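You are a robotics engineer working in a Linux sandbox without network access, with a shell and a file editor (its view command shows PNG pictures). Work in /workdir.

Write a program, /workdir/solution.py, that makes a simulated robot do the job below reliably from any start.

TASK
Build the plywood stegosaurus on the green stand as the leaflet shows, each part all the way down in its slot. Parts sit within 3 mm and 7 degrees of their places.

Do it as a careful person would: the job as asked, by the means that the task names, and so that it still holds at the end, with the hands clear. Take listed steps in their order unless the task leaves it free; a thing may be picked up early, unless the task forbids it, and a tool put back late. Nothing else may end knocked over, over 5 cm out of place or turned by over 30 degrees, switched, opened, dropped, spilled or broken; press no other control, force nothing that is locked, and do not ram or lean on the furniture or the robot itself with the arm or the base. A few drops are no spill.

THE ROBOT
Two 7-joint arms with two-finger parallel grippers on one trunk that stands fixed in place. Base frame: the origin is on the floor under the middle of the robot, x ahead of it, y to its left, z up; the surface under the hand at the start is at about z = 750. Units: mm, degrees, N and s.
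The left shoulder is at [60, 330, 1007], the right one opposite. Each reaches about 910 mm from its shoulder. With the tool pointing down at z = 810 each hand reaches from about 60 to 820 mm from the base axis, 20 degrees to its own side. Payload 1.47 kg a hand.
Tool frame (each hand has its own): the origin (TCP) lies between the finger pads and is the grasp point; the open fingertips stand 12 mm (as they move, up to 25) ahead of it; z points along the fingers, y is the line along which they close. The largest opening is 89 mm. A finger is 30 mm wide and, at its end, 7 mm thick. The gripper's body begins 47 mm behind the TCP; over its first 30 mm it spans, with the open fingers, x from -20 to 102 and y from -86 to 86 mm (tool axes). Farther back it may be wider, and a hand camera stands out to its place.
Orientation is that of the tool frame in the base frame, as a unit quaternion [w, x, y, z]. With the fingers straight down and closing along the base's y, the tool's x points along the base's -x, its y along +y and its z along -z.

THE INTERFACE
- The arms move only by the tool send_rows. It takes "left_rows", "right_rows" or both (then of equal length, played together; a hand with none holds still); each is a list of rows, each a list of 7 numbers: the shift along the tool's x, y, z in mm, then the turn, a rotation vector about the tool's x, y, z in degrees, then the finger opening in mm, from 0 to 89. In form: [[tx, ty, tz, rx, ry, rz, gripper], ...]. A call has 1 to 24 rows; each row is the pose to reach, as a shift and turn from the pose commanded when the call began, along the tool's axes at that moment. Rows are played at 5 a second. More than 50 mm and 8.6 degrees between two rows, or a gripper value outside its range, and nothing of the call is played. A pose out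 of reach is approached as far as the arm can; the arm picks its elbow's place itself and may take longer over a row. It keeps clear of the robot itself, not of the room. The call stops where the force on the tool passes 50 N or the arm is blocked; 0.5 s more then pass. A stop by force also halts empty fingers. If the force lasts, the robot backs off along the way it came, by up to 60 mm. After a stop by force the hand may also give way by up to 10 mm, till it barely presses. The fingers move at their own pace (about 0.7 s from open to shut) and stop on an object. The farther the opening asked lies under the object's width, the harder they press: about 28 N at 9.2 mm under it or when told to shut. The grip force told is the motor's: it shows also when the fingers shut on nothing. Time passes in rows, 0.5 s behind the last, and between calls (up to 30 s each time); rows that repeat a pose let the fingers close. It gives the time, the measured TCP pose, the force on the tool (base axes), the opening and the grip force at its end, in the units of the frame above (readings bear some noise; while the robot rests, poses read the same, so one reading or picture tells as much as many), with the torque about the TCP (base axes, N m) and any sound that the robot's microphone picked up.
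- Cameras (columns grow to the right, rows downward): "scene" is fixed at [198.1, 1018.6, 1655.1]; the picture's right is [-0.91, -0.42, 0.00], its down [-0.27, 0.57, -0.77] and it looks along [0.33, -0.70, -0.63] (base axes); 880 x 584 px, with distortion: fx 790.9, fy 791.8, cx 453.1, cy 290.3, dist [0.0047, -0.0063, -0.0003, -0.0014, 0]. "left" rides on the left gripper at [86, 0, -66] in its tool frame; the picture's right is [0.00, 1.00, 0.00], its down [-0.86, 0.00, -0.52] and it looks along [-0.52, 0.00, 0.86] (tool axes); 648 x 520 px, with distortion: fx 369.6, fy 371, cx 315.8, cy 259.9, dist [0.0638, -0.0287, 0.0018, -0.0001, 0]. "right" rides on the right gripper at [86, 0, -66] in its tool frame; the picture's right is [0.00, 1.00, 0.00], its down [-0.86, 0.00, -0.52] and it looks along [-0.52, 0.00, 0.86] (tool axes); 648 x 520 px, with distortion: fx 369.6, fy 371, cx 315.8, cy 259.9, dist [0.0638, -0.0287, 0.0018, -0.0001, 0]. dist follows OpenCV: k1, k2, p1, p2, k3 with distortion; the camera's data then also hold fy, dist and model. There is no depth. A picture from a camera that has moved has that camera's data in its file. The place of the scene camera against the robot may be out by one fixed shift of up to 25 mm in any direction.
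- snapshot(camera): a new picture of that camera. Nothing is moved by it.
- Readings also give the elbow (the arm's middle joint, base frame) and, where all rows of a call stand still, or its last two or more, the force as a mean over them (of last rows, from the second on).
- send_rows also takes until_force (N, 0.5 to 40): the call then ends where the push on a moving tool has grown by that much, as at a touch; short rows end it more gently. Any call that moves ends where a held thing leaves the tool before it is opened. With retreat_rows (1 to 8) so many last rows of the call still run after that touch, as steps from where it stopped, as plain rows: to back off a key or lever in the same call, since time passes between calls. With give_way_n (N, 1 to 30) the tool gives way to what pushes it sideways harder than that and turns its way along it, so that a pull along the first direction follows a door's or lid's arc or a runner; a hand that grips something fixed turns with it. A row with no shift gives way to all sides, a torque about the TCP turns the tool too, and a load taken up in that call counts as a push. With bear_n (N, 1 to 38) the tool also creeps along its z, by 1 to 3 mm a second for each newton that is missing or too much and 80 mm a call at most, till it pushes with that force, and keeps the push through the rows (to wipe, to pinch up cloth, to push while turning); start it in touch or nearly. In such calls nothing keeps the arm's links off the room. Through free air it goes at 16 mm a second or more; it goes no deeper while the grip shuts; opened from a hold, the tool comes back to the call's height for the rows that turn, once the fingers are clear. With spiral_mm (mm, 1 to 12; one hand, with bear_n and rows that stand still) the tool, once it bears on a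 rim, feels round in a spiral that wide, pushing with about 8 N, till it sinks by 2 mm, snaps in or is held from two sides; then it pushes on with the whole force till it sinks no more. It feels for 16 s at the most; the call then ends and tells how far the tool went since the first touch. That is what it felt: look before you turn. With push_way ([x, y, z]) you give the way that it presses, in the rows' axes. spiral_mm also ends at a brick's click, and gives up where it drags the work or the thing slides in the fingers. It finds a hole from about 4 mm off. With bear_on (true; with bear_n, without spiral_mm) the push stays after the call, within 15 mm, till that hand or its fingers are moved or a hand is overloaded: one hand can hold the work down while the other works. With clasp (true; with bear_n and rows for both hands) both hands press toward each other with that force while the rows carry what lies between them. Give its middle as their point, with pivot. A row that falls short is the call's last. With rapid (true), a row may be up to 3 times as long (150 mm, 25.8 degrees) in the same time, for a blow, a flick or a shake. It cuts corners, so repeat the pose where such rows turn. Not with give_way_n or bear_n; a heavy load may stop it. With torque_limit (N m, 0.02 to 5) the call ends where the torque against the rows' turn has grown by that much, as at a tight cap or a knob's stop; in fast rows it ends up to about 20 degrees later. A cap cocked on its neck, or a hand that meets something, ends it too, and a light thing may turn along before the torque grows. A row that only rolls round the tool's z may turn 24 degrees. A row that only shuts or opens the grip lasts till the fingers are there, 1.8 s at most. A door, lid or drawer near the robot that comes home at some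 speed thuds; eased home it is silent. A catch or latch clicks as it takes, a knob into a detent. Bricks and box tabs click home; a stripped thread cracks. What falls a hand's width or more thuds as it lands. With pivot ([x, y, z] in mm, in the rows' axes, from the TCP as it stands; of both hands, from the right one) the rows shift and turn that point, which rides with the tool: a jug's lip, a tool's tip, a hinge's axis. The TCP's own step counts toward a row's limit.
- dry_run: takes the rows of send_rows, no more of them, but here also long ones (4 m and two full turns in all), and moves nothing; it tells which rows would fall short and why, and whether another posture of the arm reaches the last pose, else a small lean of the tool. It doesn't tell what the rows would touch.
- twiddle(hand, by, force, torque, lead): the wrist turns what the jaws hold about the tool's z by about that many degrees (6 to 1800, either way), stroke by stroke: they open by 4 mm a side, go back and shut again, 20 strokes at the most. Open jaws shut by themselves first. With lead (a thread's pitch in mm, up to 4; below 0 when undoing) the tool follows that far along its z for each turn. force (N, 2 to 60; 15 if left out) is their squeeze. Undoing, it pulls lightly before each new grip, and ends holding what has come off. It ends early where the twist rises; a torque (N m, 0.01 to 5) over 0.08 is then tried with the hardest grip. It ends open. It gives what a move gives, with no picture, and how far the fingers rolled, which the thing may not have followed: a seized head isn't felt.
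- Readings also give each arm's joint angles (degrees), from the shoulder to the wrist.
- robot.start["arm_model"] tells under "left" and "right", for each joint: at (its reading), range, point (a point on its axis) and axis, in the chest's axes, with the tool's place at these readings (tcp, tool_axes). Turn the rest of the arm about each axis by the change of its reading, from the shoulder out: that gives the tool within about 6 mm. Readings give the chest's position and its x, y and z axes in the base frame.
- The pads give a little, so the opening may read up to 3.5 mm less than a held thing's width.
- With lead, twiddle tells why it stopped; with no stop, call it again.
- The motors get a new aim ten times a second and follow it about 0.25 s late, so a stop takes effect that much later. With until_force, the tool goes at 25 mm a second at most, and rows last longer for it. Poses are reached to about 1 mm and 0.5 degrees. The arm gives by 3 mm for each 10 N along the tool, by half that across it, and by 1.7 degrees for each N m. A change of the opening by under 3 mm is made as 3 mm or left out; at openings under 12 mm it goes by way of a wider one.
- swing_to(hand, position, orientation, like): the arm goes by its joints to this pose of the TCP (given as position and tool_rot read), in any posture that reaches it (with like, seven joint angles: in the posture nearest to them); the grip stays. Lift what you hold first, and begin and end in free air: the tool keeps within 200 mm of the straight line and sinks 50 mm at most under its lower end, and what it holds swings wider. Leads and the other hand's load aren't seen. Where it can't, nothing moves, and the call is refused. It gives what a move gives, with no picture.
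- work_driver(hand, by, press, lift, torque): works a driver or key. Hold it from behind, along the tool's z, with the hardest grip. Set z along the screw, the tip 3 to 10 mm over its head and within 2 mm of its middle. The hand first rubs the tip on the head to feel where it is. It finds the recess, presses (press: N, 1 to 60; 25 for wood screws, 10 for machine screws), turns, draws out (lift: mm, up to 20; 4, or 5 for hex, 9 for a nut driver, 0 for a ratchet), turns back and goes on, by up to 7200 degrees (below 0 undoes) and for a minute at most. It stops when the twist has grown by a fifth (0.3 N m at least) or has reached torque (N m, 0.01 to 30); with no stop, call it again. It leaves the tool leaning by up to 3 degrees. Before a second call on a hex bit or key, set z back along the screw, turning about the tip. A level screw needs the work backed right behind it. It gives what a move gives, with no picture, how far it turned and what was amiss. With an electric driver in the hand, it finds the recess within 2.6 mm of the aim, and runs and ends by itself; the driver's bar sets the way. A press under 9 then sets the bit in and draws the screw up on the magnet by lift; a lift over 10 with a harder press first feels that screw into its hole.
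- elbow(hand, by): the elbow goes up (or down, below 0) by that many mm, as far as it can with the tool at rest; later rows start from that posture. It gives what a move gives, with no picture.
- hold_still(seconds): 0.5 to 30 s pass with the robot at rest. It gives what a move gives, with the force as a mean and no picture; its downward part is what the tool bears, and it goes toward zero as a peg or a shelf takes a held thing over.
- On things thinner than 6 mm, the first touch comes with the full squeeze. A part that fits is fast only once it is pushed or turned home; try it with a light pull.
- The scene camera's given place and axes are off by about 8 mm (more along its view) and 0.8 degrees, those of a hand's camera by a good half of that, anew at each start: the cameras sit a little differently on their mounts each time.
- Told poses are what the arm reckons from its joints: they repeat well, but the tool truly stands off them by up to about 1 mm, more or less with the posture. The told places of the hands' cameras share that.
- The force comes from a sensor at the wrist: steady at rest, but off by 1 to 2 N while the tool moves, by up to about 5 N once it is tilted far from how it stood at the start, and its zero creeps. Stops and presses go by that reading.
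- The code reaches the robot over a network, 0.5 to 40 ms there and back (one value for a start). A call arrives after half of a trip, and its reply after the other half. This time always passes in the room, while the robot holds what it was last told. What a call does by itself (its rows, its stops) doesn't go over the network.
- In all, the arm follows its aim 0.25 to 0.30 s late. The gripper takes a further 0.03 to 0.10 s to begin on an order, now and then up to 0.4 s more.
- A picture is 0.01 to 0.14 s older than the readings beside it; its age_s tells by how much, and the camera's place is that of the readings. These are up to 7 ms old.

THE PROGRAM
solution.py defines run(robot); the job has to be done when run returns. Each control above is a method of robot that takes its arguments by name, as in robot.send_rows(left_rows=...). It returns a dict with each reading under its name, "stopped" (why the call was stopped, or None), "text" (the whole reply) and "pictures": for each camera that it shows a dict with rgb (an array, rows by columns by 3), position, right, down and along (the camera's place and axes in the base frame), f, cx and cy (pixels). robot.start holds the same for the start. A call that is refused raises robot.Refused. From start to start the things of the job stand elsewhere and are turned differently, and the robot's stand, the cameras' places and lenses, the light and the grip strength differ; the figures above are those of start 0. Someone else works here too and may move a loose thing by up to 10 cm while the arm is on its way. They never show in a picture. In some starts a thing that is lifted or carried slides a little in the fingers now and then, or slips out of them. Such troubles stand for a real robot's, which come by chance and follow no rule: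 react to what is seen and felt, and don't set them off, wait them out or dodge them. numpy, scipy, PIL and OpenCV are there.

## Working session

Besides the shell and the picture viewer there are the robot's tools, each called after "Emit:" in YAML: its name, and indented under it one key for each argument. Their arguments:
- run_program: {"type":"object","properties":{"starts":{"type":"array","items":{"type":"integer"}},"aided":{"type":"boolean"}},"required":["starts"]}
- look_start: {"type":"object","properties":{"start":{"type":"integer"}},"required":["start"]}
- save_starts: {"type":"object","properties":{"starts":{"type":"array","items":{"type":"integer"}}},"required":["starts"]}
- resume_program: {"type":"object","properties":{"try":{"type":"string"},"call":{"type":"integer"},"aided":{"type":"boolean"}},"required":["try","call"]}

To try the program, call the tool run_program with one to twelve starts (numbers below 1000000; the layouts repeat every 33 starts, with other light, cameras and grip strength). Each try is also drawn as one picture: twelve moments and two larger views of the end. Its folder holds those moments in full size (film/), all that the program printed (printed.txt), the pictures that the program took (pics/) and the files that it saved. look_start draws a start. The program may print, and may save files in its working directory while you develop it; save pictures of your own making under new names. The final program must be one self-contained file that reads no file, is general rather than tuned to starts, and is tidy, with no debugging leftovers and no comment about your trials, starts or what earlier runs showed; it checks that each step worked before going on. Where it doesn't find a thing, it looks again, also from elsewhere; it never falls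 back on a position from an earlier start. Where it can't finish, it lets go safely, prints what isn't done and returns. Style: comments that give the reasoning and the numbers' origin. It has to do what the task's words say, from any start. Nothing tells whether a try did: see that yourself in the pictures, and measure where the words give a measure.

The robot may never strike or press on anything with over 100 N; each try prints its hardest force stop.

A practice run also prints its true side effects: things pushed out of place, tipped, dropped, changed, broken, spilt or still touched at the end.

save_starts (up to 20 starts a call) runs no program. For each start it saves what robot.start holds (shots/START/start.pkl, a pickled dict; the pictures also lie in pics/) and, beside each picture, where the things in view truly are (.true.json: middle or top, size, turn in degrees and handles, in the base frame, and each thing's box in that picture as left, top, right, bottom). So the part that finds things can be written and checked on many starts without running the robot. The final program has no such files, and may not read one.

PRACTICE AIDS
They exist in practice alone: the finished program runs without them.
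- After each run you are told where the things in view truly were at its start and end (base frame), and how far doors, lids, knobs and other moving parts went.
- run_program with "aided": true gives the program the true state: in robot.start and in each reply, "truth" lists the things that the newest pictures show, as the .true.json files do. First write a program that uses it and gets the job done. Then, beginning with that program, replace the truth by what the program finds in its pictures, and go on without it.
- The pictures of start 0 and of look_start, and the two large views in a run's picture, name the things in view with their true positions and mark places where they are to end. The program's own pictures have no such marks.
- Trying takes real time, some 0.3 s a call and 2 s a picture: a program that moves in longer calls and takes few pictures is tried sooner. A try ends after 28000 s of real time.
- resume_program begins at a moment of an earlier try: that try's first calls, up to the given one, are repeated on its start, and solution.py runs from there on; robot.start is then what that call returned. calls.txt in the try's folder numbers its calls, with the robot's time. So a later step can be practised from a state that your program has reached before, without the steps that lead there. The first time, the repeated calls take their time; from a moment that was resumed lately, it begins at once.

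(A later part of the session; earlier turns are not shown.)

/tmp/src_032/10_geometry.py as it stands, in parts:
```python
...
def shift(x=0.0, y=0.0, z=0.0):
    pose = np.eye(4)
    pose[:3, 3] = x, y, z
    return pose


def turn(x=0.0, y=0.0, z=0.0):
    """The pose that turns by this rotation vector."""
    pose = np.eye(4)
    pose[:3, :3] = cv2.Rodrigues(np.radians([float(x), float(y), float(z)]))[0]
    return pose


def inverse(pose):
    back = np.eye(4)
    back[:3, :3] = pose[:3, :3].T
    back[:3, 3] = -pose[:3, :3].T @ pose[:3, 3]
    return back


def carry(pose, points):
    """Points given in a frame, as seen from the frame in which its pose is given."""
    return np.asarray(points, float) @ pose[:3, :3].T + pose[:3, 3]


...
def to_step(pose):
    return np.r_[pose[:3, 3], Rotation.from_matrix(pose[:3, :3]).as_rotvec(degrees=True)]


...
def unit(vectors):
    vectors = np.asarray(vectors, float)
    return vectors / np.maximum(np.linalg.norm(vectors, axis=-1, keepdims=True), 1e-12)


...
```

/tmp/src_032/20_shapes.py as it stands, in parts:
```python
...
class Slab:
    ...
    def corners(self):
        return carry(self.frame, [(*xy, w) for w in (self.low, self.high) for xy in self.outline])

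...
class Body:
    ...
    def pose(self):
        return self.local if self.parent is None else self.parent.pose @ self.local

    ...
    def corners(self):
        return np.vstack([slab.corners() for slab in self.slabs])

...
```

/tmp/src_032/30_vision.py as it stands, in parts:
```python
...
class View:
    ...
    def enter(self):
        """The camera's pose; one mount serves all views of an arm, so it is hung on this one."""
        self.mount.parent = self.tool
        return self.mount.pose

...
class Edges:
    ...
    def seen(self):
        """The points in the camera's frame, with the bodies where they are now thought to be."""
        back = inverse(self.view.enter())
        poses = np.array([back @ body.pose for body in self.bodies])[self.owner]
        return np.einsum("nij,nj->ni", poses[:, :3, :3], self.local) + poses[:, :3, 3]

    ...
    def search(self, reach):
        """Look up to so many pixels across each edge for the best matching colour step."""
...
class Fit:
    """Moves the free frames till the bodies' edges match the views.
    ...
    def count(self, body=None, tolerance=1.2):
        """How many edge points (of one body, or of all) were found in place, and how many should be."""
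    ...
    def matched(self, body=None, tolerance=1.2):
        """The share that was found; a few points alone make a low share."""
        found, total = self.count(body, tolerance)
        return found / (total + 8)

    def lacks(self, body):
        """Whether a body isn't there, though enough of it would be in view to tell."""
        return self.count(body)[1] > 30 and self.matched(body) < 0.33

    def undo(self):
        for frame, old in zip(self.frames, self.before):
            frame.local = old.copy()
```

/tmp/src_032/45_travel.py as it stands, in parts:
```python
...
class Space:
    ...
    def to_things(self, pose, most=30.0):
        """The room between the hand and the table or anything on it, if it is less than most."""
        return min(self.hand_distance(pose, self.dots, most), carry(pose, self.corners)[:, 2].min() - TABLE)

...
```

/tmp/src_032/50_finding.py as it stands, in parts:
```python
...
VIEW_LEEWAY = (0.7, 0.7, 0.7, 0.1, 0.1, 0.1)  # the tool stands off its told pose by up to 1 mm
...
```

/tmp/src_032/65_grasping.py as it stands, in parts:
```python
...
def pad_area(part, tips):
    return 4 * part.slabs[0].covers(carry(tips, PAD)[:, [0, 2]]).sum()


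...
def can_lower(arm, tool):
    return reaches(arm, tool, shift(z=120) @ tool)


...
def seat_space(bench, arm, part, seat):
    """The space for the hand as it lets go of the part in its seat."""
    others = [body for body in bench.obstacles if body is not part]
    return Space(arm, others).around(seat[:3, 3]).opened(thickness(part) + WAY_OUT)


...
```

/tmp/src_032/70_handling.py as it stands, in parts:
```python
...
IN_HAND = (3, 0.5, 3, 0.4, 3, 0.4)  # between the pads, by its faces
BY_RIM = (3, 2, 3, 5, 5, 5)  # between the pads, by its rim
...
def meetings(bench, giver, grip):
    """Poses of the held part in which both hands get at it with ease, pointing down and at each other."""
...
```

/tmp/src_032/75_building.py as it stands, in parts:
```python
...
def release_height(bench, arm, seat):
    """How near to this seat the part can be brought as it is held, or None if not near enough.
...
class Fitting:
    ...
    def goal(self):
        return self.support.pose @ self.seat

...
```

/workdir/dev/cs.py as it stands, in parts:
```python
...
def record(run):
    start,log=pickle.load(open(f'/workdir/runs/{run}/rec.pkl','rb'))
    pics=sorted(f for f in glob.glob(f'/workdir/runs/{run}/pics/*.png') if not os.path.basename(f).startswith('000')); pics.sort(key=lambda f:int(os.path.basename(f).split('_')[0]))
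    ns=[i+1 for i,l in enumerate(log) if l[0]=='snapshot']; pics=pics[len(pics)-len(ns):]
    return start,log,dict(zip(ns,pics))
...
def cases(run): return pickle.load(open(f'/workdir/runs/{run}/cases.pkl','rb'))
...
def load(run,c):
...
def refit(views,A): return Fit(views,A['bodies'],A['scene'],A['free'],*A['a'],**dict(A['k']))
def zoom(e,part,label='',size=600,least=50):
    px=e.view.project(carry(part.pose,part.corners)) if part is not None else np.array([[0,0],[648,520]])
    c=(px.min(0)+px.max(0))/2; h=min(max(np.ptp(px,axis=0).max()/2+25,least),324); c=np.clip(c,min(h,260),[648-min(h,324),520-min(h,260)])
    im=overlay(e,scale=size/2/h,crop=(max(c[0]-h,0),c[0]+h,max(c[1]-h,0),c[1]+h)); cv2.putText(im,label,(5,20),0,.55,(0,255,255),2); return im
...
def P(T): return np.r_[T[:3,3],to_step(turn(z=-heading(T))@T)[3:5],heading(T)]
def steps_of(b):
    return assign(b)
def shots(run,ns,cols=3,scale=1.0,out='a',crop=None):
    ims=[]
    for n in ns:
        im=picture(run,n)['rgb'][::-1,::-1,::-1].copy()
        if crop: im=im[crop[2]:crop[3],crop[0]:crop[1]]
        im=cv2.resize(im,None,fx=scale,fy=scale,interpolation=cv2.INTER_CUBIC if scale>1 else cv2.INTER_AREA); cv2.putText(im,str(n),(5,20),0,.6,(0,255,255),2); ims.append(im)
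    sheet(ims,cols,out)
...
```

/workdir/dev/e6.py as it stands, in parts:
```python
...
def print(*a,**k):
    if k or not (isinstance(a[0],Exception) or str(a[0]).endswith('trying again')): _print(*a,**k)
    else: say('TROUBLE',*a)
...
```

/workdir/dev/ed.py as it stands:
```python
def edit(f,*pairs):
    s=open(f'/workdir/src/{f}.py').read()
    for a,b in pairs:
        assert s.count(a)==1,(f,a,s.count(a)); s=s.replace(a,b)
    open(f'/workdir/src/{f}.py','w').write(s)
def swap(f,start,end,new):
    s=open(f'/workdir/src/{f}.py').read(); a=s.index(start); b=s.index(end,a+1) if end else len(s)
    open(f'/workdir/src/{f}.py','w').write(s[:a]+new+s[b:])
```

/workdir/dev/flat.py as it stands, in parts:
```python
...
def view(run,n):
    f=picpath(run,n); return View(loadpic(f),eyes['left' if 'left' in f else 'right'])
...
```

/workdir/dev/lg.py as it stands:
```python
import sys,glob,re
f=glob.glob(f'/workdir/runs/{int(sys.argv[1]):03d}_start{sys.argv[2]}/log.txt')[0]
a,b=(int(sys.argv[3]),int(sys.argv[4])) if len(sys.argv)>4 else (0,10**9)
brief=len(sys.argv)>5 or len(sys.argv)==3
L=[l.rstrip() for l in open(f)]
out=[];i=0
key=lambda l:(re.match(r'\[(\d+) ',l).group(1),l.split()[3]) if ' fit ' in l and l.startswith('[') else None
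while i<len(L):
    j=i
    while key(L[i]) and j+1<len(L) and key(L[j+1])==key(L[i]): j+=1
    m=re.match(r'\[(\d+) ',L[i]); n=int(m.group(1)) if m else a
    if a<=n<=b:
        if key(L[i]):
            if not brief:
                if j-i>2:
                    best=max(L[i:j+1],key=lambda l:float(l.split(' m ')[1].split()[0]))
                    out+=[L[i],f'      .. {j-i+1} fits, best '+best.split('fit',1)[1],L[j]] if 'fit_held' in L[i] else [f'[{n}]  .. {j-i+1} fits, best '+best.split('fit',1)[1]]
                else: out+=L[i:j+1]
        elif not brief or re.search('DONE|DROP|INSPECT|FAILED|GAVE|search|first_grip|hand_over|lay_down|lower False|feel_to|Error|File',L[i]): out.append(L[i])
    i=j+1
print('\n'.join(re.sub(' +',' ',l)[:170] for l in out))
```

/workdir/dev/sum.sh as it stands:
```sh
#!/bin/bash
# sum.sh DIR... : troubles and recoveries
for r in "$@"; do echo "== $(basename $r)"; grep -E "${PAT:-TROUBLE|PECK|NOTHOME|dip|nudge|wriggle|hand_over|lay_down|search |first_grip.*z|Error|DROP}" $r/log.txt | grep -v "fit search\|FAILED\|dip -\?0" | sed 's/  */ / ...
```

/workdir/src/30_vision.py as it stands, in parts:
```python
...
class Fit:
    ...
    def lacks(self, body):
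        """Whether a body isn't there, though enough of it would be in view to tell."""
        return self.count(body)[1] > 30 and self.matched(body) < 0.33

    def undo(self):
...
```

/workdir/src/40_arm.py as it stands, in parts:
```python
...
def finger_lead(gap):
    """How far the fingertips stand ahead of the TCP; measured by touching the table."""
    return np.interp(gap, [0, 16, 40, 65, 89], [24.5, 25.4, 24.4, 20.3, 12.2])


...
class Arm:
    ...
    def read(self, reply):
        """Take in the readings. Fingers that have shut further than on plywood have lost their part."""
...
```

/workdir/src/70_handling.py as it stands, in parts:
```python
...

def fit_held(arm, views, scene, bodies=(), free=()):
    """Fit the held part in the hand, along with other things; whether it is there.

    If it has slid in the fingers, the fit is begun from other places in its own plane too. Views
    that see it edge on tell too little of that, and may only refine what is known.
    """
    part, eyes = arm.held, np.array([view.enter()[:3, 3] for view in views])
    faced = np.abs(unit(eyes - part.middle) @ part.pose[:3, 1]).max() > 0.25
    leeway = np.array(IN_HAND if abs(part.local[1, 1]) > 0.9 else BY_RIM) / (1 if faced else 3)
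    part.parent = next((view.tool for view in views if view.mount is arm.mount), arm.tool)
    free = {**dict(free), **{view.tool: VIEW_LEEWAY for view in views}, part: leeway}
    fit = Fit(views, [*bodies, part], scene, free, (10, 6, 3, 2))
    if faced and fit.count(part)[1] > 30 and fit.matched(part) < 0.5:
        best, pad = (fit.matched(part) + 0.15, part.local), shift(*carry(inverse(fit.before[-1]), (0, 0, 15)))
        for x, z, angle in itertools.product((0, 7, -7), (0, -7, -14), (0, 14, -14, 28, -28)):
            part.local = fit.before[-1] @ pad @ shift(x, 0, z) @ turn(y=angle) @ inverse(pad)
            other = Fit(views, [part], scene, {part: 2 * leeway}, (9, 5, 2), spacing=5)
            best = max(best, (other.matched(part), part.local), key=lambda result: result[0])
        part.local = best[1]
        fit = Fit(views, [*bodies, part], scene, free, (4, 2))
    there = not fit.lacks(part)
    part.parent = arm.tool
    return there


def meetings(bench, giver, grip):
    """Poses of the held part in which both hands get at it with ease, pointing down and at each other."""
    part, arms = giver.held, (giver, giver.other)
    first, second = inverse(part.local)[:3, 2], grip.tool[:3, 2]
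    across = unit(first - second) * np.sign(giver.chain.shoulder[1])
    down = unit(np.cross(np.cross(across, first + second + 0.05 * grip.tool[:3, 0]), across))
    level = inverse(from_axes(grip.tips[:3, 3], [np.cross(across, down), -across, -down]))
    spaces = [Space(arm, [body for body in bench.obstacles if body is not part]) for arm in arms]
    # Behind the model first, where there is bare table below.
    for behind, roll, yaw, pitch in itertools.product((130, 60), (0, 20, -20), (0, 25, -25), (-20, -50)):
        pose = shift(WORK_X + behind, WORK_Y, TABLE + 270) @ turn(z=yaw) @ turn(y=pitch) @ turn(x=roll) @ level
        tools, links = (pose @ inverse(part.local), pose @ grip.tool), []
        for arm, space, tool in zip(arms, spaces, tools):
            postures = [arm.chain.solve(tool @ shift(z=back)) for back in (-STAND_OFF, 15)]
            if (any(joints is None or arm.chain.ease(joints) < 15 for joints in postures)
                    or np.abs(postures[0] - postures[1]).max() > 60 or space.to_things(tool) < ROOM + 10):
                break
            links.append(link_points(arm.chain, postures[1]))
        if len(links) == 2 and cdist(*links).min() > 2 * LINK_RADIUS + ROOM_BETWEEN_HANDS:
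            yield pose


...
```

```bash
cd /workdir; N=60 dev/sum.sh runs/033_start22; PAT="DROP|TROUBLE" N=16 dev/sum.sh runs/033_start17; python3 - <<'E'
import pickle,numpy as np
np.set_printoptions(precision=1,suppress=True,linewidth=200)
st,log=pickle.load(open('runs/033_start7/rec.pkl','rb'))
for i,(n,kw,r) in enumerate(log):
    if not isinstance(r,str) and r.get('stopped') and not kw.get('until_force'): print(i,n,r['stopped'][:120])
    elif not isinstance(r,str) and r.get('stopped') and '50' in r['stopped']: print(i,n,kw.get('until_force'),r['stopped'][:120])
E
```

```text
== 033_start22
[41] search skull n [ 0 -0 0 ] mid [ 515 -196 770] ;[164] DROP hind leg [ 541 293 1011];[165] ! hind leg slipped out of the fingers;[190] search hind leg n [0 0 0 ] mid [673 354 780] ;[190] first_grip left w5 ;[225] hand_over right 5 ;[310] DROP backbone [433 70 923];[311] ! backbone slipped out of the fingers;[336] search backbone n [ 1 -0 0 ] mid [433 67 864] ;[475] DROP plain rib [432 69 975];[476] ! plain rib slipped out of the fingers;[500] search plain rib n [ 0 0 -0 ] mid [546 146 778] ;[500] first_grip left w5 ;[537] hand_over right 5 ;[667] ! wide ring slipped out of the fingers;[692] search wide ring n [-0 0 -1] mid [628 173 752] ;[692] first_grip left w46 ;[726] hand_over right 5 ;[741] DROP miss 2 ax1 wide ring;[757] PECK wide ring True 3 ['5.3', '5.2', '4.8', '10.3', '-0.9'];[878] DROP miss 1 ax1 spike fork;[882] dip 4.2;[887] dip 4.3;[892] dip 4.5;[897] dip 4.7;[902] PECK spike fork True 3 ['0.1', '0.6', '-0.1', '0.1', '-0.3'];[939] DROP miss -2 ax0 spike fork;[943] dip 2.7;[948] dip 4.6;[953] PECK spike fork True 3 ['0.0', '0.5', '0.2'];[1063] DROP small plate [487 -77 966];[1064] ! small plate slipped out of the fingers;[1089] search small plate n [-0 0 -0] mid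 [ 476 -101 764] ;[1089] first_grip right w40 ;[1126] hand_over left 5 ;[1170] DROP small plate [446 -40 967];[1171] ! small plate slipped out of the fingers;[1195] search small plate n [-0 0 -1 ] mid [537 129 752] ;[1195] first_grip left w40 ;[1233] hand_over right 5 ;[1365] search skull n [ 0 -0 0 ] mid [ 515 -197 770] ;[1386] DROP miss 2 ax1 skull;[1393] dip 6.2;[1398] dip 5.5;[1403] dip 5.6;[1408] dip 3.2;[1409] PECK skull False 3 ['3.9', '1.4', '1.1', '1.2', '0.1'];[1409] NOTHOME [-0 -0 18 -0 -0 0];[1452] ! stand can't be found;[1497] ! stand can't be found;[1541] ! stand can't be found;[1588] ! stand can't be found;[1588] ! skull hasn't gone into its place;[1596] lay_down ;[1658] ! stand can't be found;[1681] search skull n [0 1 0] mid [ 569 -369 761 ] ;[1703] ! skull slipped out of the fingers;[1728] search skull n [-0 0 0] mid [ 495 -113 760] ;[1728] first_grip right w54 ;[1765] hand_over left 15 ;
== 033_start17
[270] DROP long rib [438 34 937];[271] ! long rib slipped out of the fingers;[307] !re was no way to grip the long rib;[494] DROP short rib [475 91 972];[495] ! short rib slipped out of the fingers;[525] ! short rib is no longer where it was;[761] DROP narrow ring [475 274 959];[762] ! narrow ring slipped out of the fingers;[893] ! narrow ring can't be found;[1020] ! narrow ring can't be found;[1150] ! narrow ring can't be found;[1150] ! narrow ring hasn't gone into its place;[1296] ! narrow ring can't be found;[1425] ! narrow ring can't be found;[1557] ! narrow ring can't be found;[1686] ! narrow ring can't be found;
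563 send_rows stopped in row 1 (left hand): the force on the tool passed its limit at 54 N (the readings are from after the stop); the
591 send_rows stopped in row 1 (left hand): the force on the tool passed its limit at 52 N (the readings are from after the stop); the
```

```bash
cd /workdir && grep -h "  dip" runs/032*/log.txt | awk '{print $NF}' | sort -n | uniq -c | tr '\n' ';' | sed 's/  */ /g'; echo; PAT="miss|dip|NOTHOME" dev/sum.sh runs/033_start{28,3,7,12,17}; python3 dev/lg.py 033 7 552 600 b | cut -c1-150; python3 - <<'E'
import pickle,numpy as np
np.set_printoptions(precision=1,suppress=True,linewidth=200)
st,log=pickle.load(open('runs/033_start7/rec.pkl','rb'))
for i in list(range(560,566))+list(range(589,593)):
    n,kw,r=log[i]
    if isinstance(r,str) or 'left_position' not in r: print(i,n); continue
    rows=kw.get('left_rows')
    print(i,(len(rows),np.array(rows[-1])) if rows else n,kw.get('until_force'),np.array(r['left_position']),r['left_finger_gap'],np.array(r['left_contact_force']),(r['stopped'] or '')[:20])
E
```

```text
 1 -0.6; 2 -0.5; 2 -0.4; 3 -0.3; 3 -0.2; 10 -0.1; 4 -0.0; 3 0.0; 5 0.1; 4 0.2; 8 0.3; 4 0.4; 5 0.5;
== 033_start28
[586] NOTHOME [-0 -0 28 -0 -0 -0];[606] NOTHOME [-1 1 28 0 -0 -0];[626] NOTHOME [-0 0 28 0 -0 -0];[646] NOTHOME [-2 1 28 0 -0 -0];[938] DROP miss -2 ax0 wide ring;[1069] DROP miss 2 ax1 spike fork;[1073] dip 4.6;[1078] dip 6.7;[1083] dip 4.9;[1088] dip 5.0;[1093] dip 1.0;[1420] NOTHOME [ 2 -4 6 -3 0 -0];[1451] NOTHOME [-0 0 29 0 0 -0 ];[1471] NOTHOME [-1 0 29 0 0 0];[1488] NOTHOME [ 1 -2 7 -3 0 -0];[1519] NOTHOME [-0 0 30 -0 -0 0];[1539] NOTHOME [-0 0 29 -0 -0 -0];[1559] NOTHOME [ 0 -3 7 -3 0 -1];[1947] ! fingers missed the small plate;[1983] ! fingers missed the small plate;
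== 033_start3
[400] NOTHOME [-0 0 10 -0 -0 -0 ];[910] DROP miss 1 ax0 narrow ring;[995] DROP miss -1 ax1 spike fork;[999] dip 4.7;[1004] dip 4.1;[1009] dip 4.2;
== 033_start7

== 033_start12
[447] NOTHOME [ 0 0 10 -0 -0 -0];[983] DROP miss 1 ax1 wide ring;[1036] DROP miss 2 ax1 narrow ring;[1043] dip 4.6;[1053] NOTHOME [-0 0 29 -0 -0 -0];[1286] DROP miss -2 ax1 spike fork;[1941] DROP miss -1 ax1 skull;
== 033_start17

[560 778s] search short rib [ 545.62 163.07 752.71 -89.99 -0.16 -179.04] n [-0. -0. -1.] mid [546.11 133.88 752.72] cpu 9.2
[560 778s] first_grip left [-0. 2.2 25.4] z[0. 1. 0.] x[-0. -0. 1.] w52 lean 0 cpu 1.8
[564 792s] pick FAILED the left hand didn't get through
[588 823s] search short rib [ 545.52 163.08 752.69 -89.94 -0.11 -178.99] n [-0. -0. -1.] mid [546.04 133.89 752.72] cpu 9.9
[588 823s] first_grip left [-0. 2.2 25.4] z[0. 1. 0.] x[ 0. 0. -1.] w52 lean 0 cpu 1.8
[592 842s] pick FAILED the left hand didn't get through
[592 842s] GAVE UP the short rib hasn't gone into its place
560 (1, array([ -9.1,   0.2, -29.5,   0. ,   0. ,   0. ,  89. ])) None [467.6  65.6 961. ] 88.7 [-0.3  0.7 -0.7] 
561 swing_to None [546.2 137.5 956.9] 88.7 [-0.1  0.5 -0.5] 
562 (5, array([ -0.6,  -0.9, 167.3,   0.1,  -0.1,   0.2,  89. ])) None [561.6 138.  812.5] 88.1 [ 8.1  4.4 26.8] 
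563 (1, array([-0.5, 16.8, 21.8, -3.8, -1.1,  0.6, 89. ])) None [563.4 136.1 814. ] 88.7 [-0.7 -1.3  4.6] stopped in row 1 (le
564 (4, array([   5. ,  -11.4, -147.2,    0. ,    0. ,    0. ,   89. ])) None [565.6 137.4 959.3] 88.7 [ 0.   0.6 -0.8] 
565 swing_to None [555.  132.3 965.3] 88.7 [-0.2  0.3 -0.6] 
589 swing_to None [546.9 137.8 957.7] 88.7 [-0.1  0.2 -0.5] 
590 (5, array([  0.2,  -0.1, 168. ,  -0.1,   0. ,   0.1,  89. ])) None [560.2 137.9 811.7] 88.4 [ 7.1  3.7 26.8] 
591 (1, array([  0.7, -15.5,  21.1,   3.8,   1.2,   0.5,  89. ])) None [537.5 138.3 777.6] 88.7 [-4.   0.5 -9.3] stopped in row 1 (le
592 (5, array([   1.1,   -4.6, -181. ,    0. ,    0. ,    0. ,   89. ])) None [547.3 142.7 990.8] 88.7 [-0.2  0.1 -0.8] 
```

```bash
cd /workdir && grep -E "DONE|check 1 stand|TROUBLE|DROP" runs/033_start7/log.txt | awk -F'[][ ]' '$2>=470 && $2<=720' | sed 's/  */ /g' | cut -c1-140; cat > /tmp/t7.py <<'E'
exec(open('/workdir/dev/cs.py').read())
run='033_start7'
_,log,pics=record(run)
ns=[n for n in pics if 525<=n<=592]; print(ns)
for n in (560,588):
    c=[c for c in cases(run) if c['n']<=n][-1]; b,v,A=load(run,c); print(c['who'],c['n'],P(b.stand.pose))
shots(run,[ns[0],ns[2],ns[-7],ns[-5],ns[-3],ns[-1]],3,0.62)
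E
OMP_NUM_THREADS=1 python3 /tmp/t7.py
```

```text
[506 697s] DONE short rib [-0.32 0.23 1.09 -0.07 0.33 0.02] [399.12 6.88 821.94 0.01 0.34 1.95]
[526 726s] TROUBLE the short rib has slid too far in the fingers; trying again
[535 746s] TROUBLE the short rib can't be handed over as it is held; trying again
[564 792s] TROUBLE the left hand didn't get through; trying again
[592 842s] TROUBLE the left hand didn't get through; trying again
[592 842s] TROUBLE the short rib hasn't gone into its place
[695 993s] DONE short rib [0.05 0.06 0.79 0.04 0.57 0.1 ] [396.35 119.15 829.79 0.11 0.51 1.84]
[526, 531, 541, 545, 550, 555, 560, 569, 573, 578, 583, 588]
seek 560 [397.47  62.56 750.    -0.     0.   -88.04]
seek 588 [397.39  62.57 750.    -0.     0.   -88.03]
```

View /workdir/pics/a.png

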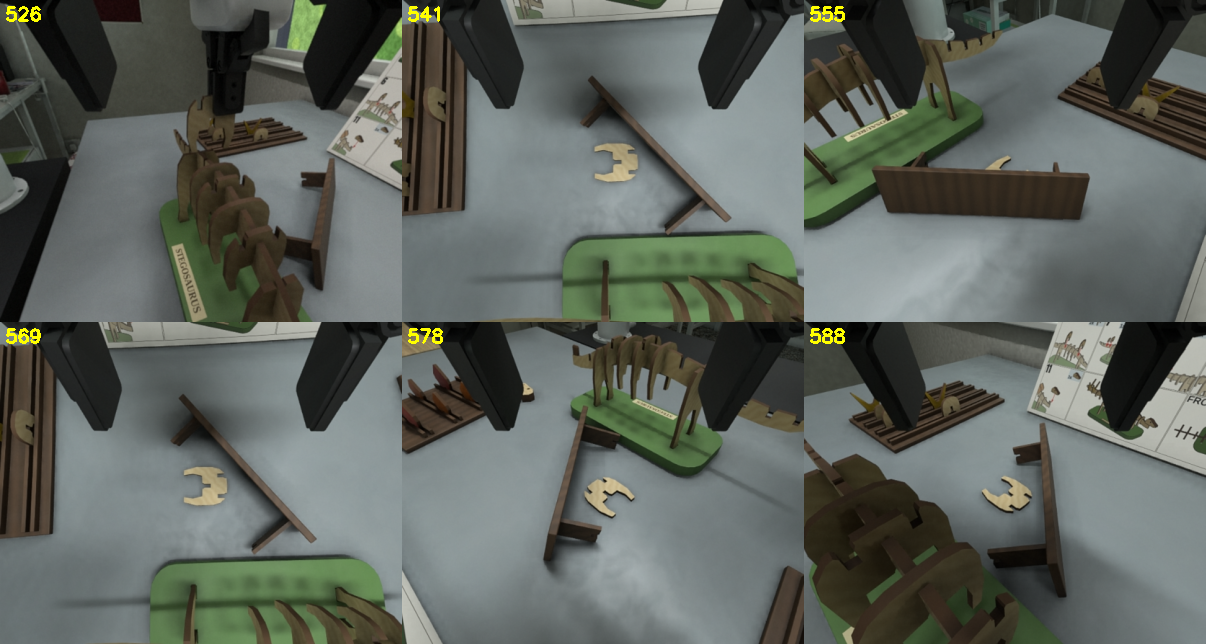

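```bash
cd /workdir; grep -n "" runs/033_start7/log.txt | grep -A14 "STEP backbone" | sed 's/  */ /g' | cut -c1-130 | head -16; python3 - <<'E'
import pickle,numpy as np,re
np.set_printoptions(precision=1,suppress=True,linewidth=200)
st,log=pickle.load(open('runs/033_start7/rec.pkl','rb'))
L=open('runs/033_start7/log.txt').read(); n0=int(re.search(r'\[(\d+) \d+s\] +pick gap',L[L.index('STEP backbone'):]).group(1))
for i in range(n0-5,n0+9):
    n,kw,r=log[i]
    if isinstance(r,str) or 'left_position' not in r: print(i,n); continue
    side='left' if 'left_rows' in kw or kw.get('hand')=='left' else 'right'
    rows=kw.get(side+'_rows')
    print(i,side,(len(rows),np.array(rows[-1])) if rows else n,np.array(r[side+'_position']),np.array(r[side+'_contact_force']))
E
ls runs/033_start7/film | head -20 | tr '\n' ' '
```

```text
35:[228 324s] STEP backbone
36:[234 333s] fit sight 1 backbone [ 0.08 -0.18 0.1 -0.28 0.02 0.02] m 0.91 n430
37:[234 333s] sight cpu 0.5
38:[234 333s] direct_grip left [ 0. 0. 45.89] z[ 0. 0. -1.] x[1. 0. 0.] w5 lean 0 cpu 0.1
39:[244 347s] pick gap 4.8 cpu 0.2
40:[245 349s] DROP backbone [664.96 125.05 979.23]
41:[246 350s] TROUBLE the backbone slipped out of the fingers; trying again
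42:[271 376s] fit seek 5 backbone [715.09 83.01 782.84 87.77 3.62 -91.6 ] m 0.93 n1953
43:[271 376s] fit seek 5 backbone [715.09 83.01 782.84 87.77 3.62 -91.6 ] m 0.93 n1955
44:[271 376s] fit seek 5 backbone [715.09 83.01 782.85 87.79 3.62 -91.6 ] m 0.93 n1952
45:[271 376s] fit seek 5 backbone [714.51 91.18 783.74 -88.71 -3.79 97.12] m 0.44 n1736
46:[271 376s] fit seek 5 backbone [712.75 116.09 783.3 -86.02 -3.63 93.61] m 0.27 n1799
47:[271 376s] fit seek 5 backbone [715.1 83. 782.84 87.77 3.62 -91.59] m 0.93 n1954
48:[271 376s] fit seek 5 backbone [714.55 91.19 783.87 -88.83 -3.75 97.13] m 0.44 n1728
49:[271 376s] fit seek 5 backbone [714.45 102.92 785.26 91.28 1.17 -95.73] m 0.19 n1905
239 left (1, array([ 0.,  0.,  0.,  0.,  0.,  0., 20.])) [695.7  83.6 867.2] [-0.4  0.3 -0.2]
240 left (1, array([ 0.2,  0. ,  8.4,  0.1,  0.1,  0. , 20. ])) [696.3  83.3 859.3] [-0.3  0.2 -0.1]
241 left (6, array([-0. ,  0.6, 26.5,  0.1,  0.1,  0. , 20. ])) [695.1  83.2 832.8] [-0.2  0.2  0. ]
242 left (1, array([0., 0., 0., 0., 0., 0., 0.])) [695.   83.2 832.6] [-0.2  0.2 -0.1]
243 left (2, array([ -0.2,  -0.5, -15.2,   0.1,   0.1,   0. ,   0. ])) [696.2  82.8 848.3] [-0.2  0.3 -0.7]
244 left (5, array([ -11.5,   31.4, -168. ,    0. ,    0. ,    0. ,   18.8])) [ 664.7   96.1 1016. ] [-0.3  0.2  0.2]
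245 left (1, array([0., 0., 0., 0., 0., 0., 0.])) [ 664.7   96.2 1016.1] [-0.3  0.2 -0.2]
246 left swing_to [591.4 126.9 973.4] [-0.1  0.3 -0.3]
247 left (1, array([-14.4,   0.1,  17.1,  -0.1,  -0.1,   0. ,   0. ])) [591.3 126.8 951.2] [-0.4  0.1 -0.4]
248 left (1, array([ 0.,  0.,  0.,  0.,  0.,  0., 89.])) [591.5 126.8 950.8] [-0.4  0.2  0. ]
249 right hold_still [ 363.3 -138.6  926.9] [0.4 0.3 0.6]
250 snapshot
251 left (1, array([  8.6,   0. , -10.1,   0. ,   0. ,   0. ,  89. ])) [591.4 127.  964. ] [-0.5  0.3  0. ]
252 left swing_to [585.4 202.1 961.5] [-0.2  0.2 -0.3]
00_0s.png 01_56s.png 02_117s.png 03_199s.png 04_308s.png 05_481s.png 06_667s.png 07_883s.png 08_1093s.png 09_1345s.png 10_1654s.png 11_2044s.png 
```

```bash
cd /workdir && python3 dev/lg.py 033 7 271 345 | cut -c1-130 | head -14; cat > /tmp/t7.py <<'E'
exec(open('/workdir/dev/cs.py').read())
run='033_start7'
_,log,pics=record(run)
ns=[n for n in pics if 250<=n<=325]; print(ns)
shots(run,[ns[0],ns[3],*ns[5:9]],3,0.55)
E
OMP_NUM_THREADS=1 python3 /tmp/t7.py
```

```text
[271] .. 8 fits, best seek 5 backbone [715.09 83.01 782.84 87.77 3.62 -91.6 ] m 0.93 n1953
[271 376s] search backbone [715.09 83.01 782.84 87.77 3.62 -91.6 ] n [ 0.04 -0.08 1. ] mid [681.99 112.75 786.43] cpu 12.5
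[271 376s] direct_grip left None cpu 0.0
[271 376s] direct_grip right None cpu 0.0
[271 376s] first_grip left [-20. -2.2 52.51] z[ 0. -1. 0.] x[-1. 0. 0.] w31 lean 0 cpu 0.9
[276 398s] fit recheck 1 backbone [ 0.1 0.15 -0.26 -0.1 -0.03 0.02] m 0.91 n515
[281 405s] pick gap 29.9 cpu 0.3
[288 414s] fit fit_held 1 backbone [-2.23 -0.1 -0.58 0.13 1.44 -0.08] m 0.83 n326
[300 431s] fit fit_held 2 backbone [-0.03 -0.21 0.02 -0.24 -0.01 -0.01] m 0.89 n609
[305 434s] fit fit_held 2 backbone [-0. 0.13 -0. 0.15 0.01 0. ] m 0.91 n606
[313 446s] hand_over right 4.8 cpu 1.7
[319 457s] fit fit_held 1 backbone [ 2.68 -0.05 -2.47 0.02 -2.91 0.03] m 0.77 n195
[325 462s] fit fit_held 2 backbone [ 0.52 0.02 -0.13 0.01 0.03 0.06] m 0.84 n443
[325 462s] legs off 2.3 -1.0
[251, 256, 261, 266, 271, 276, 288, 298, 300, 303, 305, 319, 323, 325]
```

View /workdir/pics/a.png

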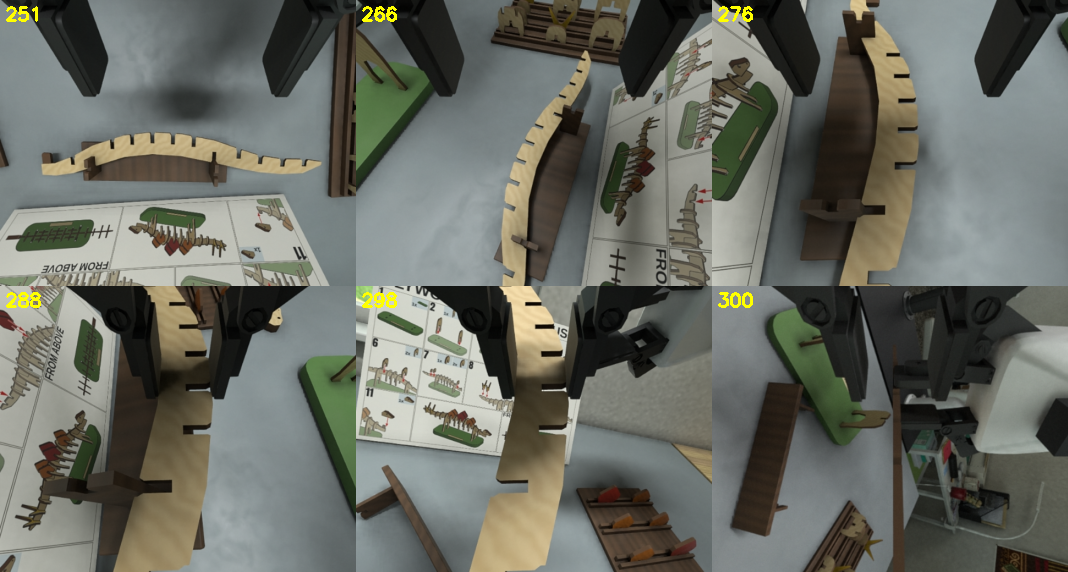

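```bash
cd /workdir; f(){ grep -v "fit seek\|direct_grip\|fit check" runs/033_start28/log.txt | awk -F'[][ ]' -v a=$1 -v b=$2 '$2>=a && $2<=b' | sed 's/  */ /g; s/ [0-9]*s\]/]/; s/cpu.*//' | cut -c1-125; }; f 440 700 | grep -v "fit " | head -24; echo; f 1290 1640 | grep -v "fit " | head -30
```

```text
[440] pick gap 4.9 
[460] home [-0.21 0.45 1.1 0.24 -0.08 0.22]
[466] DONE short rib [-0.13 0.22 1.08 0. 0.15 0.27] [440.94 -45.95 822.11 0.22 -0. 1.04]
[466] STEP short rib
[472] sight 
[482] pick gap 4.9 
[483] TROUBLE the short rib slipped out of the fingers; trying again
[509] search short rib [685.44 500.35 757.83 0.89 0.08 3.12] n [-0.05 1. 0.02] mid [685.51 499.89 787.03] 
[519] pick gap 4.9 
[536] home [-0.03 -0.36 0.45 -0.06 -0.01 -0.06]
[542] DONE short rib [ 0.09 -0.26 0.76 0.17 0.3 -0.05] [439.53 65.49 830.34 0.25 0.26 0.65]
[542] STEP wide ring
[548] sight 
[558] pick gap 5.2 
[586] PECK wide ring False 3.5 ['19.7', '19.8', '18.9', '19.5', '19.1']
[586] NOTHOME [-0.74 -0.49 28.87 -0. -0.16 -0.04]
[606] PECK wide ring False 3.5 ['18.7', '18.7', '17.9', '18.8', '17.7']
[606] NOTHOME [-1.05 1.63 28.91 0.05 -0.14 -0.27]
[626] PECK wide ring False 5 ['17.7', '17.5', '16.2', '16.4', '16.2']
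[626] NOTHOME [-0.97 0.94 28.8 0.03 -0.23 -0.31]
[646] PECK wide ring False 7 ['12.6', '11.6', '9.5', '6.0', '19.0']
[646] NOTHOME [-2.3 1. 28.95 0.14 -0.22 -0.25]
[648] TROUBLE the wide ring doesn't go into its slot; trying again
[652] TROUBLE the wide ring has slid too far in the fingers; trying again

[1292] DONE large plate [-0.75 -0.24 -0.07 0.61 0.28 2.38] [453.89 9.83 868.05 1.4 0.03 90.46]
[1292] STEP large plate
[1298] sight 
[1308] pick gap 4.9 
[1325] home [ 0.06 -0.26 0.26 -0.2 -0.59 -0.21]
[1331] DONE large plate [-0.01 -0.43 0.02 0.09 -0.19 -0.31] [426.15 11.32 868. -0.25 0.08 87.15]
[1331] STEP small plate
[1337] sight 
[1347] pick gap 4.9 
[1348] DROP small plate [454.93 -46.78 957.27]
[1349] TROUBLE the small plate slipped out of the fingers; trying again
[1373] search small plate [ 525.69 -213.13 761.02 0.97 -65.86 83.7 ] n [-1. 0.09 0.01] mid [ 523.99 -232.21 769.6 ] 
[1382] pick gap 5.2 
[1413] PECK small plate True 5 ['3.5', '3.7', '9.8', '3.0']
[1420] NOTHOME [ 2.35 -4.02 6.99 -3.06 0.55 -0.44]
[1427] TROUBLE the small plate doesn't go into its slot; trying again
[1451] PECK small plate False 3.5 ['3.5', '3.8', '3.5', '3.4', '3.4']
[1451] NOTHOME [-0.63 0.29 29.64 0.11 0.16 -0.2 ]
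[1471] PECK small plate False 3.5 ['3.7', '4.0', '3.6', '3.6', '3.5']
[1471] NOTHOME [-1.13 0.49 29.84 0.28 0.05 0.31]
[1481] PECK small plate True 5 ['3.3', '3.2']
[1488] NOTHOME [ 1.26 -2.8 7.86 -3.51 0.3 -0.72]
[1495] TROUBLE the small plate doesn't go into its slot; trying again
[1519] PECK small plate False 3.5 ['3.5', '3.7', '3.6', '3.5', '3.2']
[1519] NOTHOME [-0.5 0.52 30. -0.02 -0.24 0.05]
[1539] PECK small plate False 3.5 ['3.6', '3.7', '3.6', '3.6', '3.5']
[1539] NOTHOME [-0.85 0.84 29.44 -0.08 -0.08 -0.21]
[1552] PECK small plate True 5 ['3.5', '3.5', '3.1']
[1559] NOTHOME [ 0.81 -3. 7.4 -3.48 0.13 -1.03]
[1566] TROUBLE the small plate doesn't go into its slot; trying again
```

```bash
cd /workdir && grep "fit fit_held" runs/033_start28/log.txt | awk -F'[][ ]' '$2>=558 && $2<=652' | sed 's/  */ /g; s/ [0-9]*s\]/]/; s/fit fit_held//' | cut -c1-80 | head -9; cat > /tmp/t7.py <<'E'
exec(open('/workdir/dev/cs.py').read())
run='033_start28'
ims=[]
for lo,hi in ((566,587),(1430,1452)):
    c=[c for c in cases(run) if lo<=c['n']<=hi and c['who']=='fit_held'][-1]
    b,views,A=load(run,c); f=refit(views,A); part=A['bodies'][-1]
    print(c['n'],P(part.local),f.matched(part))
    for e in f.edges: ims.append(zoom(e,part,str(c['n']),size=420,least=70))
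cv2.imwrite('/workdir/pics/a.png',np.hstack(ims))
E
sed -n 38,41p dev/cs.py | cut -c1-250; OMP_NUM_THREADS=1 python3 /tmp/t7.py
```

```text
[565]  1 wide ring [-1.2 0.03 1.9 -0. -0.21 0. ] m 0.11 n26
[571]  2 wide ring [-0.25 -0.03 -0.35 -0. 0.76 -0.01] m 0.20 n24
[591]  2 wide ring [-1.85 0.03 -0.78 -0. 0.05 0. ] m 0.14 n26
[611]  2 wide ring [-0.71 0. 0.31 0. -0.68 0. ] m 0.21 n28
[631]  2 wide ring [-0.91 -0.02 -0.8 0.01 -0.11 0. ] m 0.07 n28
[652]  1 wide ring [ 2.22 -0.04 -1.41 0. 0.52 -0.01] m 0.15 n33
[652]  1 wide ring [ 0.67 -0.04 -4.65 0.02 0.49 -0. ] m 0.17 n25
[652]  1 wide ring [ 1.01 0.01 2.74 -0. 0.53 0.01] m 0.06 n26
[652]  1 wide ring [ 0.87 0.03 1.28 0.01 -2.8 0.01] m 0.14 n20
def zoom(e,part,label='',size=600,least=50):
    px=e.view.project(carry(part.pose,part.corners)) if part is not None else np.array([[0,0],[648,520]])
    c=(px.min(0)+px.max(0))/2; h=min(max(np.ptp(px,axis=0).max()/2+25,least),324); c=np.clip(c,min(h,260),[648-min(h,324),520-min(h,260)])
    im=overlay(e,scale=size/2/h,crop=(max(c[0]-h,0),c[0]+h,max(c[1]-h,0),c[1]+h)); cv2.putText(im,label,(5,20),0,.55,(0,255,255),2); return im
571 [-21.96  -0.    38.54 179.99  -0.     0.  ] 0.19949817314982835
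1436 [-24.06  -0.19  47.46 172.46  -0.04   0.03] 0.4065606386926732
```

View /workdir/pics/a.png

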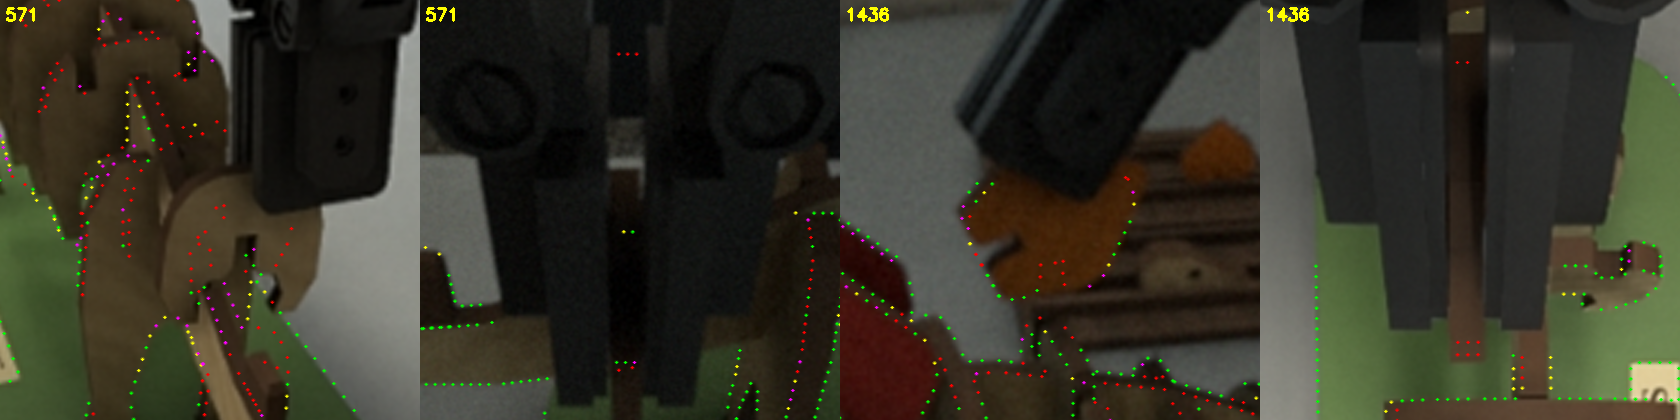

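```bash
cd /workdir; python3 - <<'E'
import glob,re,collections
rows=[]
for f in glob.glob('runs/0[23][23]_*/log.txt'):
    if '/022' in f: continue
    L=open(f).read().split('\n'); last=None; cand=[]
    for l in L:
        m=re.match(r'\[(\d+) .*fit fit_held (\d) ([a-z ]+) \[.*m ([\d.]+) n(\d+)',l)
        if 'STEP' in l or 'TROUBLE' in l: cand=[]
        if m:
            k=int(m[1])
            if not cand or cand[-1][0]!=k: cand.append((k,int(m[2]),m[3],float(m[4]),int(m[5])))
        if re.search(r'\] +home',l) and len(cand)>=3:
            rows+= [(c,f[5:16],j) for j,c in enumerate(cand[-3:])]; cand=[]
print(len(rows))
for j in (0,1,2):
    r=sorted((c[3],c[4],c[2],f,c[0]) for c,f,jj in rows if jj==j)
    print(j,[(a,n,k[:7]) for a,n,k,f,c in r[:14]], 'n<=30:',sum(n<=30 for a,n,*_ in r),'n<=12:',sum(n<=12 for a,n,*_ in r),len(r))
E
```

```text
903
0 [(0.34, 42, 'wide ri'), (0.38, 8, 'skull'), (0.39, 10, 'skull'), (0.4, 12, 'skull'), (0.41, 31, 'skull'), (0.43, 20, 'skull'), (0.44, 20, 'narrow '), (0.45, 31, 'wide ri'), (0.47, 21, 'narrow '), (0.49, 20, 'wide ri'), (0.52, 30, 'wide ri'), (0.53, 27, 'narrow '), (0.54, 26, 'spike f'), (0.56, 27, 'small p')] n<=30: 104 n<=12: 3 301
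1 [(0.37, 12, 'narrow '), (0.39, 19, 'narrow '), (0.4, 20, 'narrow '), (0.46, 20, 'narrow '), (0.49, 15, 'narrow '), (0.49, 29, 'short r'), (0.51, 19, 'narrow '), (0.52, 33, 'short r'), (0.54, 17, 'wide ri'), (0.54, 22, 'narrow '), (0.54, 26, 'narrow '), (0.55, 28, 'skull'), (0.56, 17, 'narrow '), (0.56, 23, 'narrow ')] n<=30: 42 n<=12: 1 301
2 [(0.27, 7, 'narrow '), (0.27, 11, 'narrow '), (0.3, 10, 'wide ri'), (0.36, 22, 'short r'), (0.37, 27, 'short r'), (0.38, 25, 'short r'), (0.38, 28, 'short r'), (0.39, 9, 'narrow '), (0.39, 14, 'wide ri'), (0.39, 24, 'short r'), (0.4, 13, 'wide ri'), (0.4, 16, 'wide ri'), (0.41, 10, 'narrow '), (0.41, 12, 'narrow ')] n<=30: 94 n<=12: 12 301
```

```bash
cd /workdir && python3 - <<'E'
exec(open('dev/ed.py').read())
swap('70_handling','def fit_held(','def meetings(','''def slid_poses(part):
    """Other poses that a held part may have in its own plane: slid about the pads, or turned round."""
    pad, middle = shift(*carry(inverse(part.local), (0, 0, 15))), shift(*part.corners.mean(0))
    steps = [pad @ shift(x, 0, z) @ turn(y=angle) @ inverse(pad)
             for x, z, angle in itertools.product((0, 7, -7), (0, -7, -14), (0, 14, -14, 28, -28))]
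    steps += [middle @ turn(y=angle) @ inverse(middle) for angle in range(40, 321, 20)]
    return [part.local @ step for step in steps]


def fit_held(arm, views, scene, bodies=(), free=()):
    """Fit the held part in the hand, along with other things; whether it is there.

    If it matches poorly, the fit is begun from other poses too. Views that see it edge on tell too
    little of those, and may only refine what is known.
    """
    part, eyes = arm.held, np.array([view.enter()[:3, 3] for view in views])
    faced = np.abs(unit(eyes - part.middle) @ part.pose[:3, 1]).max() > 0.25
    leeway = np.array(IN_HAND if abs(part.local[1, 1]) > 0.9 else BY_RIM) / (1 if faced else 3)
    others = slid_poses(part)
    part.parent = next((view.tool for view in views if view.mount is arm.mount), arm.tool)
    free = {**dict(free), **{view.tool: VIEW_LEEWAY for view in views}, part: leeway}
    fit = Fit(views, [*bodies, part], scene, free, (10, 6, 3, 2))
    if faced and fit.count(part)[1] > 12 and fit.matched(part) < 0.5:
        best = fit.matched(part) + 0.15, part.local
        for part.local in others:
            share = Fit(views, [part], scene, {part: 2 * leeway}, (9, 5, 2), spacing=5).matched()
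            best = max(best, (share, part.local), key=lambda result: result[0])
        part.local = best[1]
        fit = Fit(views, [*bodies, part], scene, free, (4, 2))
    there = not fit.lacks(part)
    part.parent = arm.tool
    return there


''')
edit('70_handling',('''        for part.local in others:
''','''        for pose in others:
            part.local = pose
'''))
edit('30_vision',('''        return self.count(body)[1] > 30 and self.matched(body) < 0.33
''','''        total = self.count(body)[1]
        return total > 15 and self.matched(body) < min(total / 90, 0.33)
'''))
E
cat > /tmp/t8.py <<'E'
exec(open('/workdir/dev/cs.py').read())
import re
def test(run,n):
    c=[c for c in cases(run) if c['n']==n and c['who']=='fit_held'][0]
    b,views,A=load(run,c); part=A['bodies'][-1]; arm=[a for a in b.arms.values() if a.held is part][0]
    p0=part.local.copy(); f=refit(views,A); m0,n0,first=f.matched(part),f.count(part)[1],part.local.copy(); f.undo()
    part.parent=arm.tool; t=time.time()
    free={k:v for k,v in A['free'].items() if k is not part}
    ok=fit_held(arm,views,A['scene'],A['bodies'][:-1],free)
    part.parent=next((v.tool for v in views if v.mount is arm.mount),arm.tool)
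    g=Fit(views,[part],A['scene'],{},(2,)); d=to_step(inverse(first)@part.local)
    return ok,part.name,m0,n0,g.matched(),d,time.time()-t
if len(sys.argv)<2:
  for n in (565,571,591,1430,1436,1456):
    n=min((c['n'] for c in cases('033_start28') if c['who']=='fit_held'),key=lambda k:abs(k-n))
    ok,name,m0,n0,m,d,t=test('033_start28',n); print(n,ok,name,'%.2f n%d -> %.2f'%(m0,n0,m),d.round(1),'%.0fs'%t)
else:
  k=0
  for f in sorted(glob.glob('/workdir/runs/03[23]_*/log.txt'))[int(sys.argv[1])::2]:
    run=f.split('/')[-2]; seen=set()
    for l in open(f):
        m=re.match(r'\[(\d+) .*fit fit_held (\d) ([a-z ]+) \[.*m ([\d.]+) n(\d+)',l)
        if m and m[1] not in seen:
            seen.add(m[1])
            if float(m[4])<0.5 and int(m[5])>=12 and not (run=='033_start28' and (560<int(m[1])<660 or 1380<int(m[1])<1700)):
                try: ok,name,m0,n0,mm,d,t=test(run,int(m[1]))
                except IndexError: continue
                k+=1
                if not ok or np.abs(d).max()>1.2: print(run,m[1],m[2],ok,name,'%.2f n%d -> %.2f'%(m0,n0,mm),d.round(1),flush=True)
  print('tested',k)
E
OMP_NUM_THREADS=1 python3 /tmp/t8.py
```

```text
565 True wide ring 0.11 n26 -> 0.71 [  7.6  -0.1 -17.1   0.1   0.   -0.1] 3s
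571 True wide ring 0.20 n24 -> 0.73 [  6.5   0.2 -11.5  -0.1   6.   -0.2] 5s
591 True wide ring 0.14 n26 -> 0.73 [  5.5   0.2 -14.6  -0.1   6.5  -0.2] 5s
1430 True small plate 0.49 n37 -> 0.83 [ 16.8   0.4  11.6  -0.1 -67.2  -0.3] 2s
1436 True small plate 0.41 n42 -> 0.81 [ 16.9   0.   11.5  -0.1 -66.9  -0.2] 5s
1456 True small plate 0.42 n44 -> 0.75 [ 16.8  -0.   10.9  -0.1 -65.9  -0.2] 5s
```

```bash
cd /workdir && export OMP_NUM_THREADS=1; (timeout 560 python3 /tmp/t8.py 0 > /tmp/o0 2>&1 & timeout 560 python3 /tmp/t8.py 1 > /tmp/o1 2>&1; wait); cat /tmp/o0 /tmp/o1 | sed 's/  */ /g' | cut -c1-110
```

```text
032_start26 441 1 True short rib 0.06 n43 -> 0.71 [ 3.4 0. -15.1 0.1 -5.6 -0. ]
033_start7 526 1 True short rib 0.14 n45 -> 0.78 [ -0.4 0.1 -12.7 0.1 1.1 0.2]
tested 26
tested 18
```

```bash
cd /workdir && cat > /tmp/t9.py <<'E'
exec(open('/workdir/dev/cs.py').read())
for run,n in (('032_start26',441),('033_start7',526),('033_start28',571)):
    c=[c for c in cases(run) if c['n']==n and c['who']=='fit_held'][0]
    b,views,A=load(run,c); part=A['bodies'][-1]; arm=[a for a in b.arms.values() if a.held is part][0]
    part.parent=arm.tool; g0=inverse(part.local)
    fit_held(arm,views,A['scene'],A['bodies'][:-1],{k:v for k,v in A['free'].items() if k is not part})
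    sup,seat=[(s,t) for p,s,t in steps_of(b) if p is part][0]; goal=sup.pose@seat
    tips=inverse(part.local)@shift(z=finger_lead(5))
    sp=seat_space(b,arm,part,goal); tool=goal@inverse(part.local)
    print(run,'tips before',(g0@shift(z=finger_lead(5)))[:3,3],'after',tips[:3,3],'area',pad_area(part,tips),'lower',can_lower(arm,tool),[round(sp.to_things(shift(z=h)@tool,5),1) for h in (0.3,1.5,3,5)],release_height(b,arm,goal))
E
sed -n 51,52p dev/cs.py | cut -c1-200; OMP_NUM_THREADS=1 python3 /tmp/t9.py
```

```text
def steps_of(b):
    return assign(b)
032_start26 tips before [20.5 -0.  26.4] after [16.24  0.04 40.78] area 264 lower True [np.float64(-0.7), np.float64(-0.8), np.float64(-0.9), np.float64(-1.1)] None
033_start7 tips before [20.5  0.  26.4] after [14.3  -0.02 40.43] area 324 lower True [np.float64(-3.3), np.float64(-3.3), np.float64(-3.3), np.float64(-3.3)] None
033_start28 tips before [21.75 -0.03 13.32] after [12.51 -0.19 26.94] area 240 lower True [np.float64(-3.5), np.float64(-3.5), np.float64(-3.5), np.float64(-3.5)] None
```

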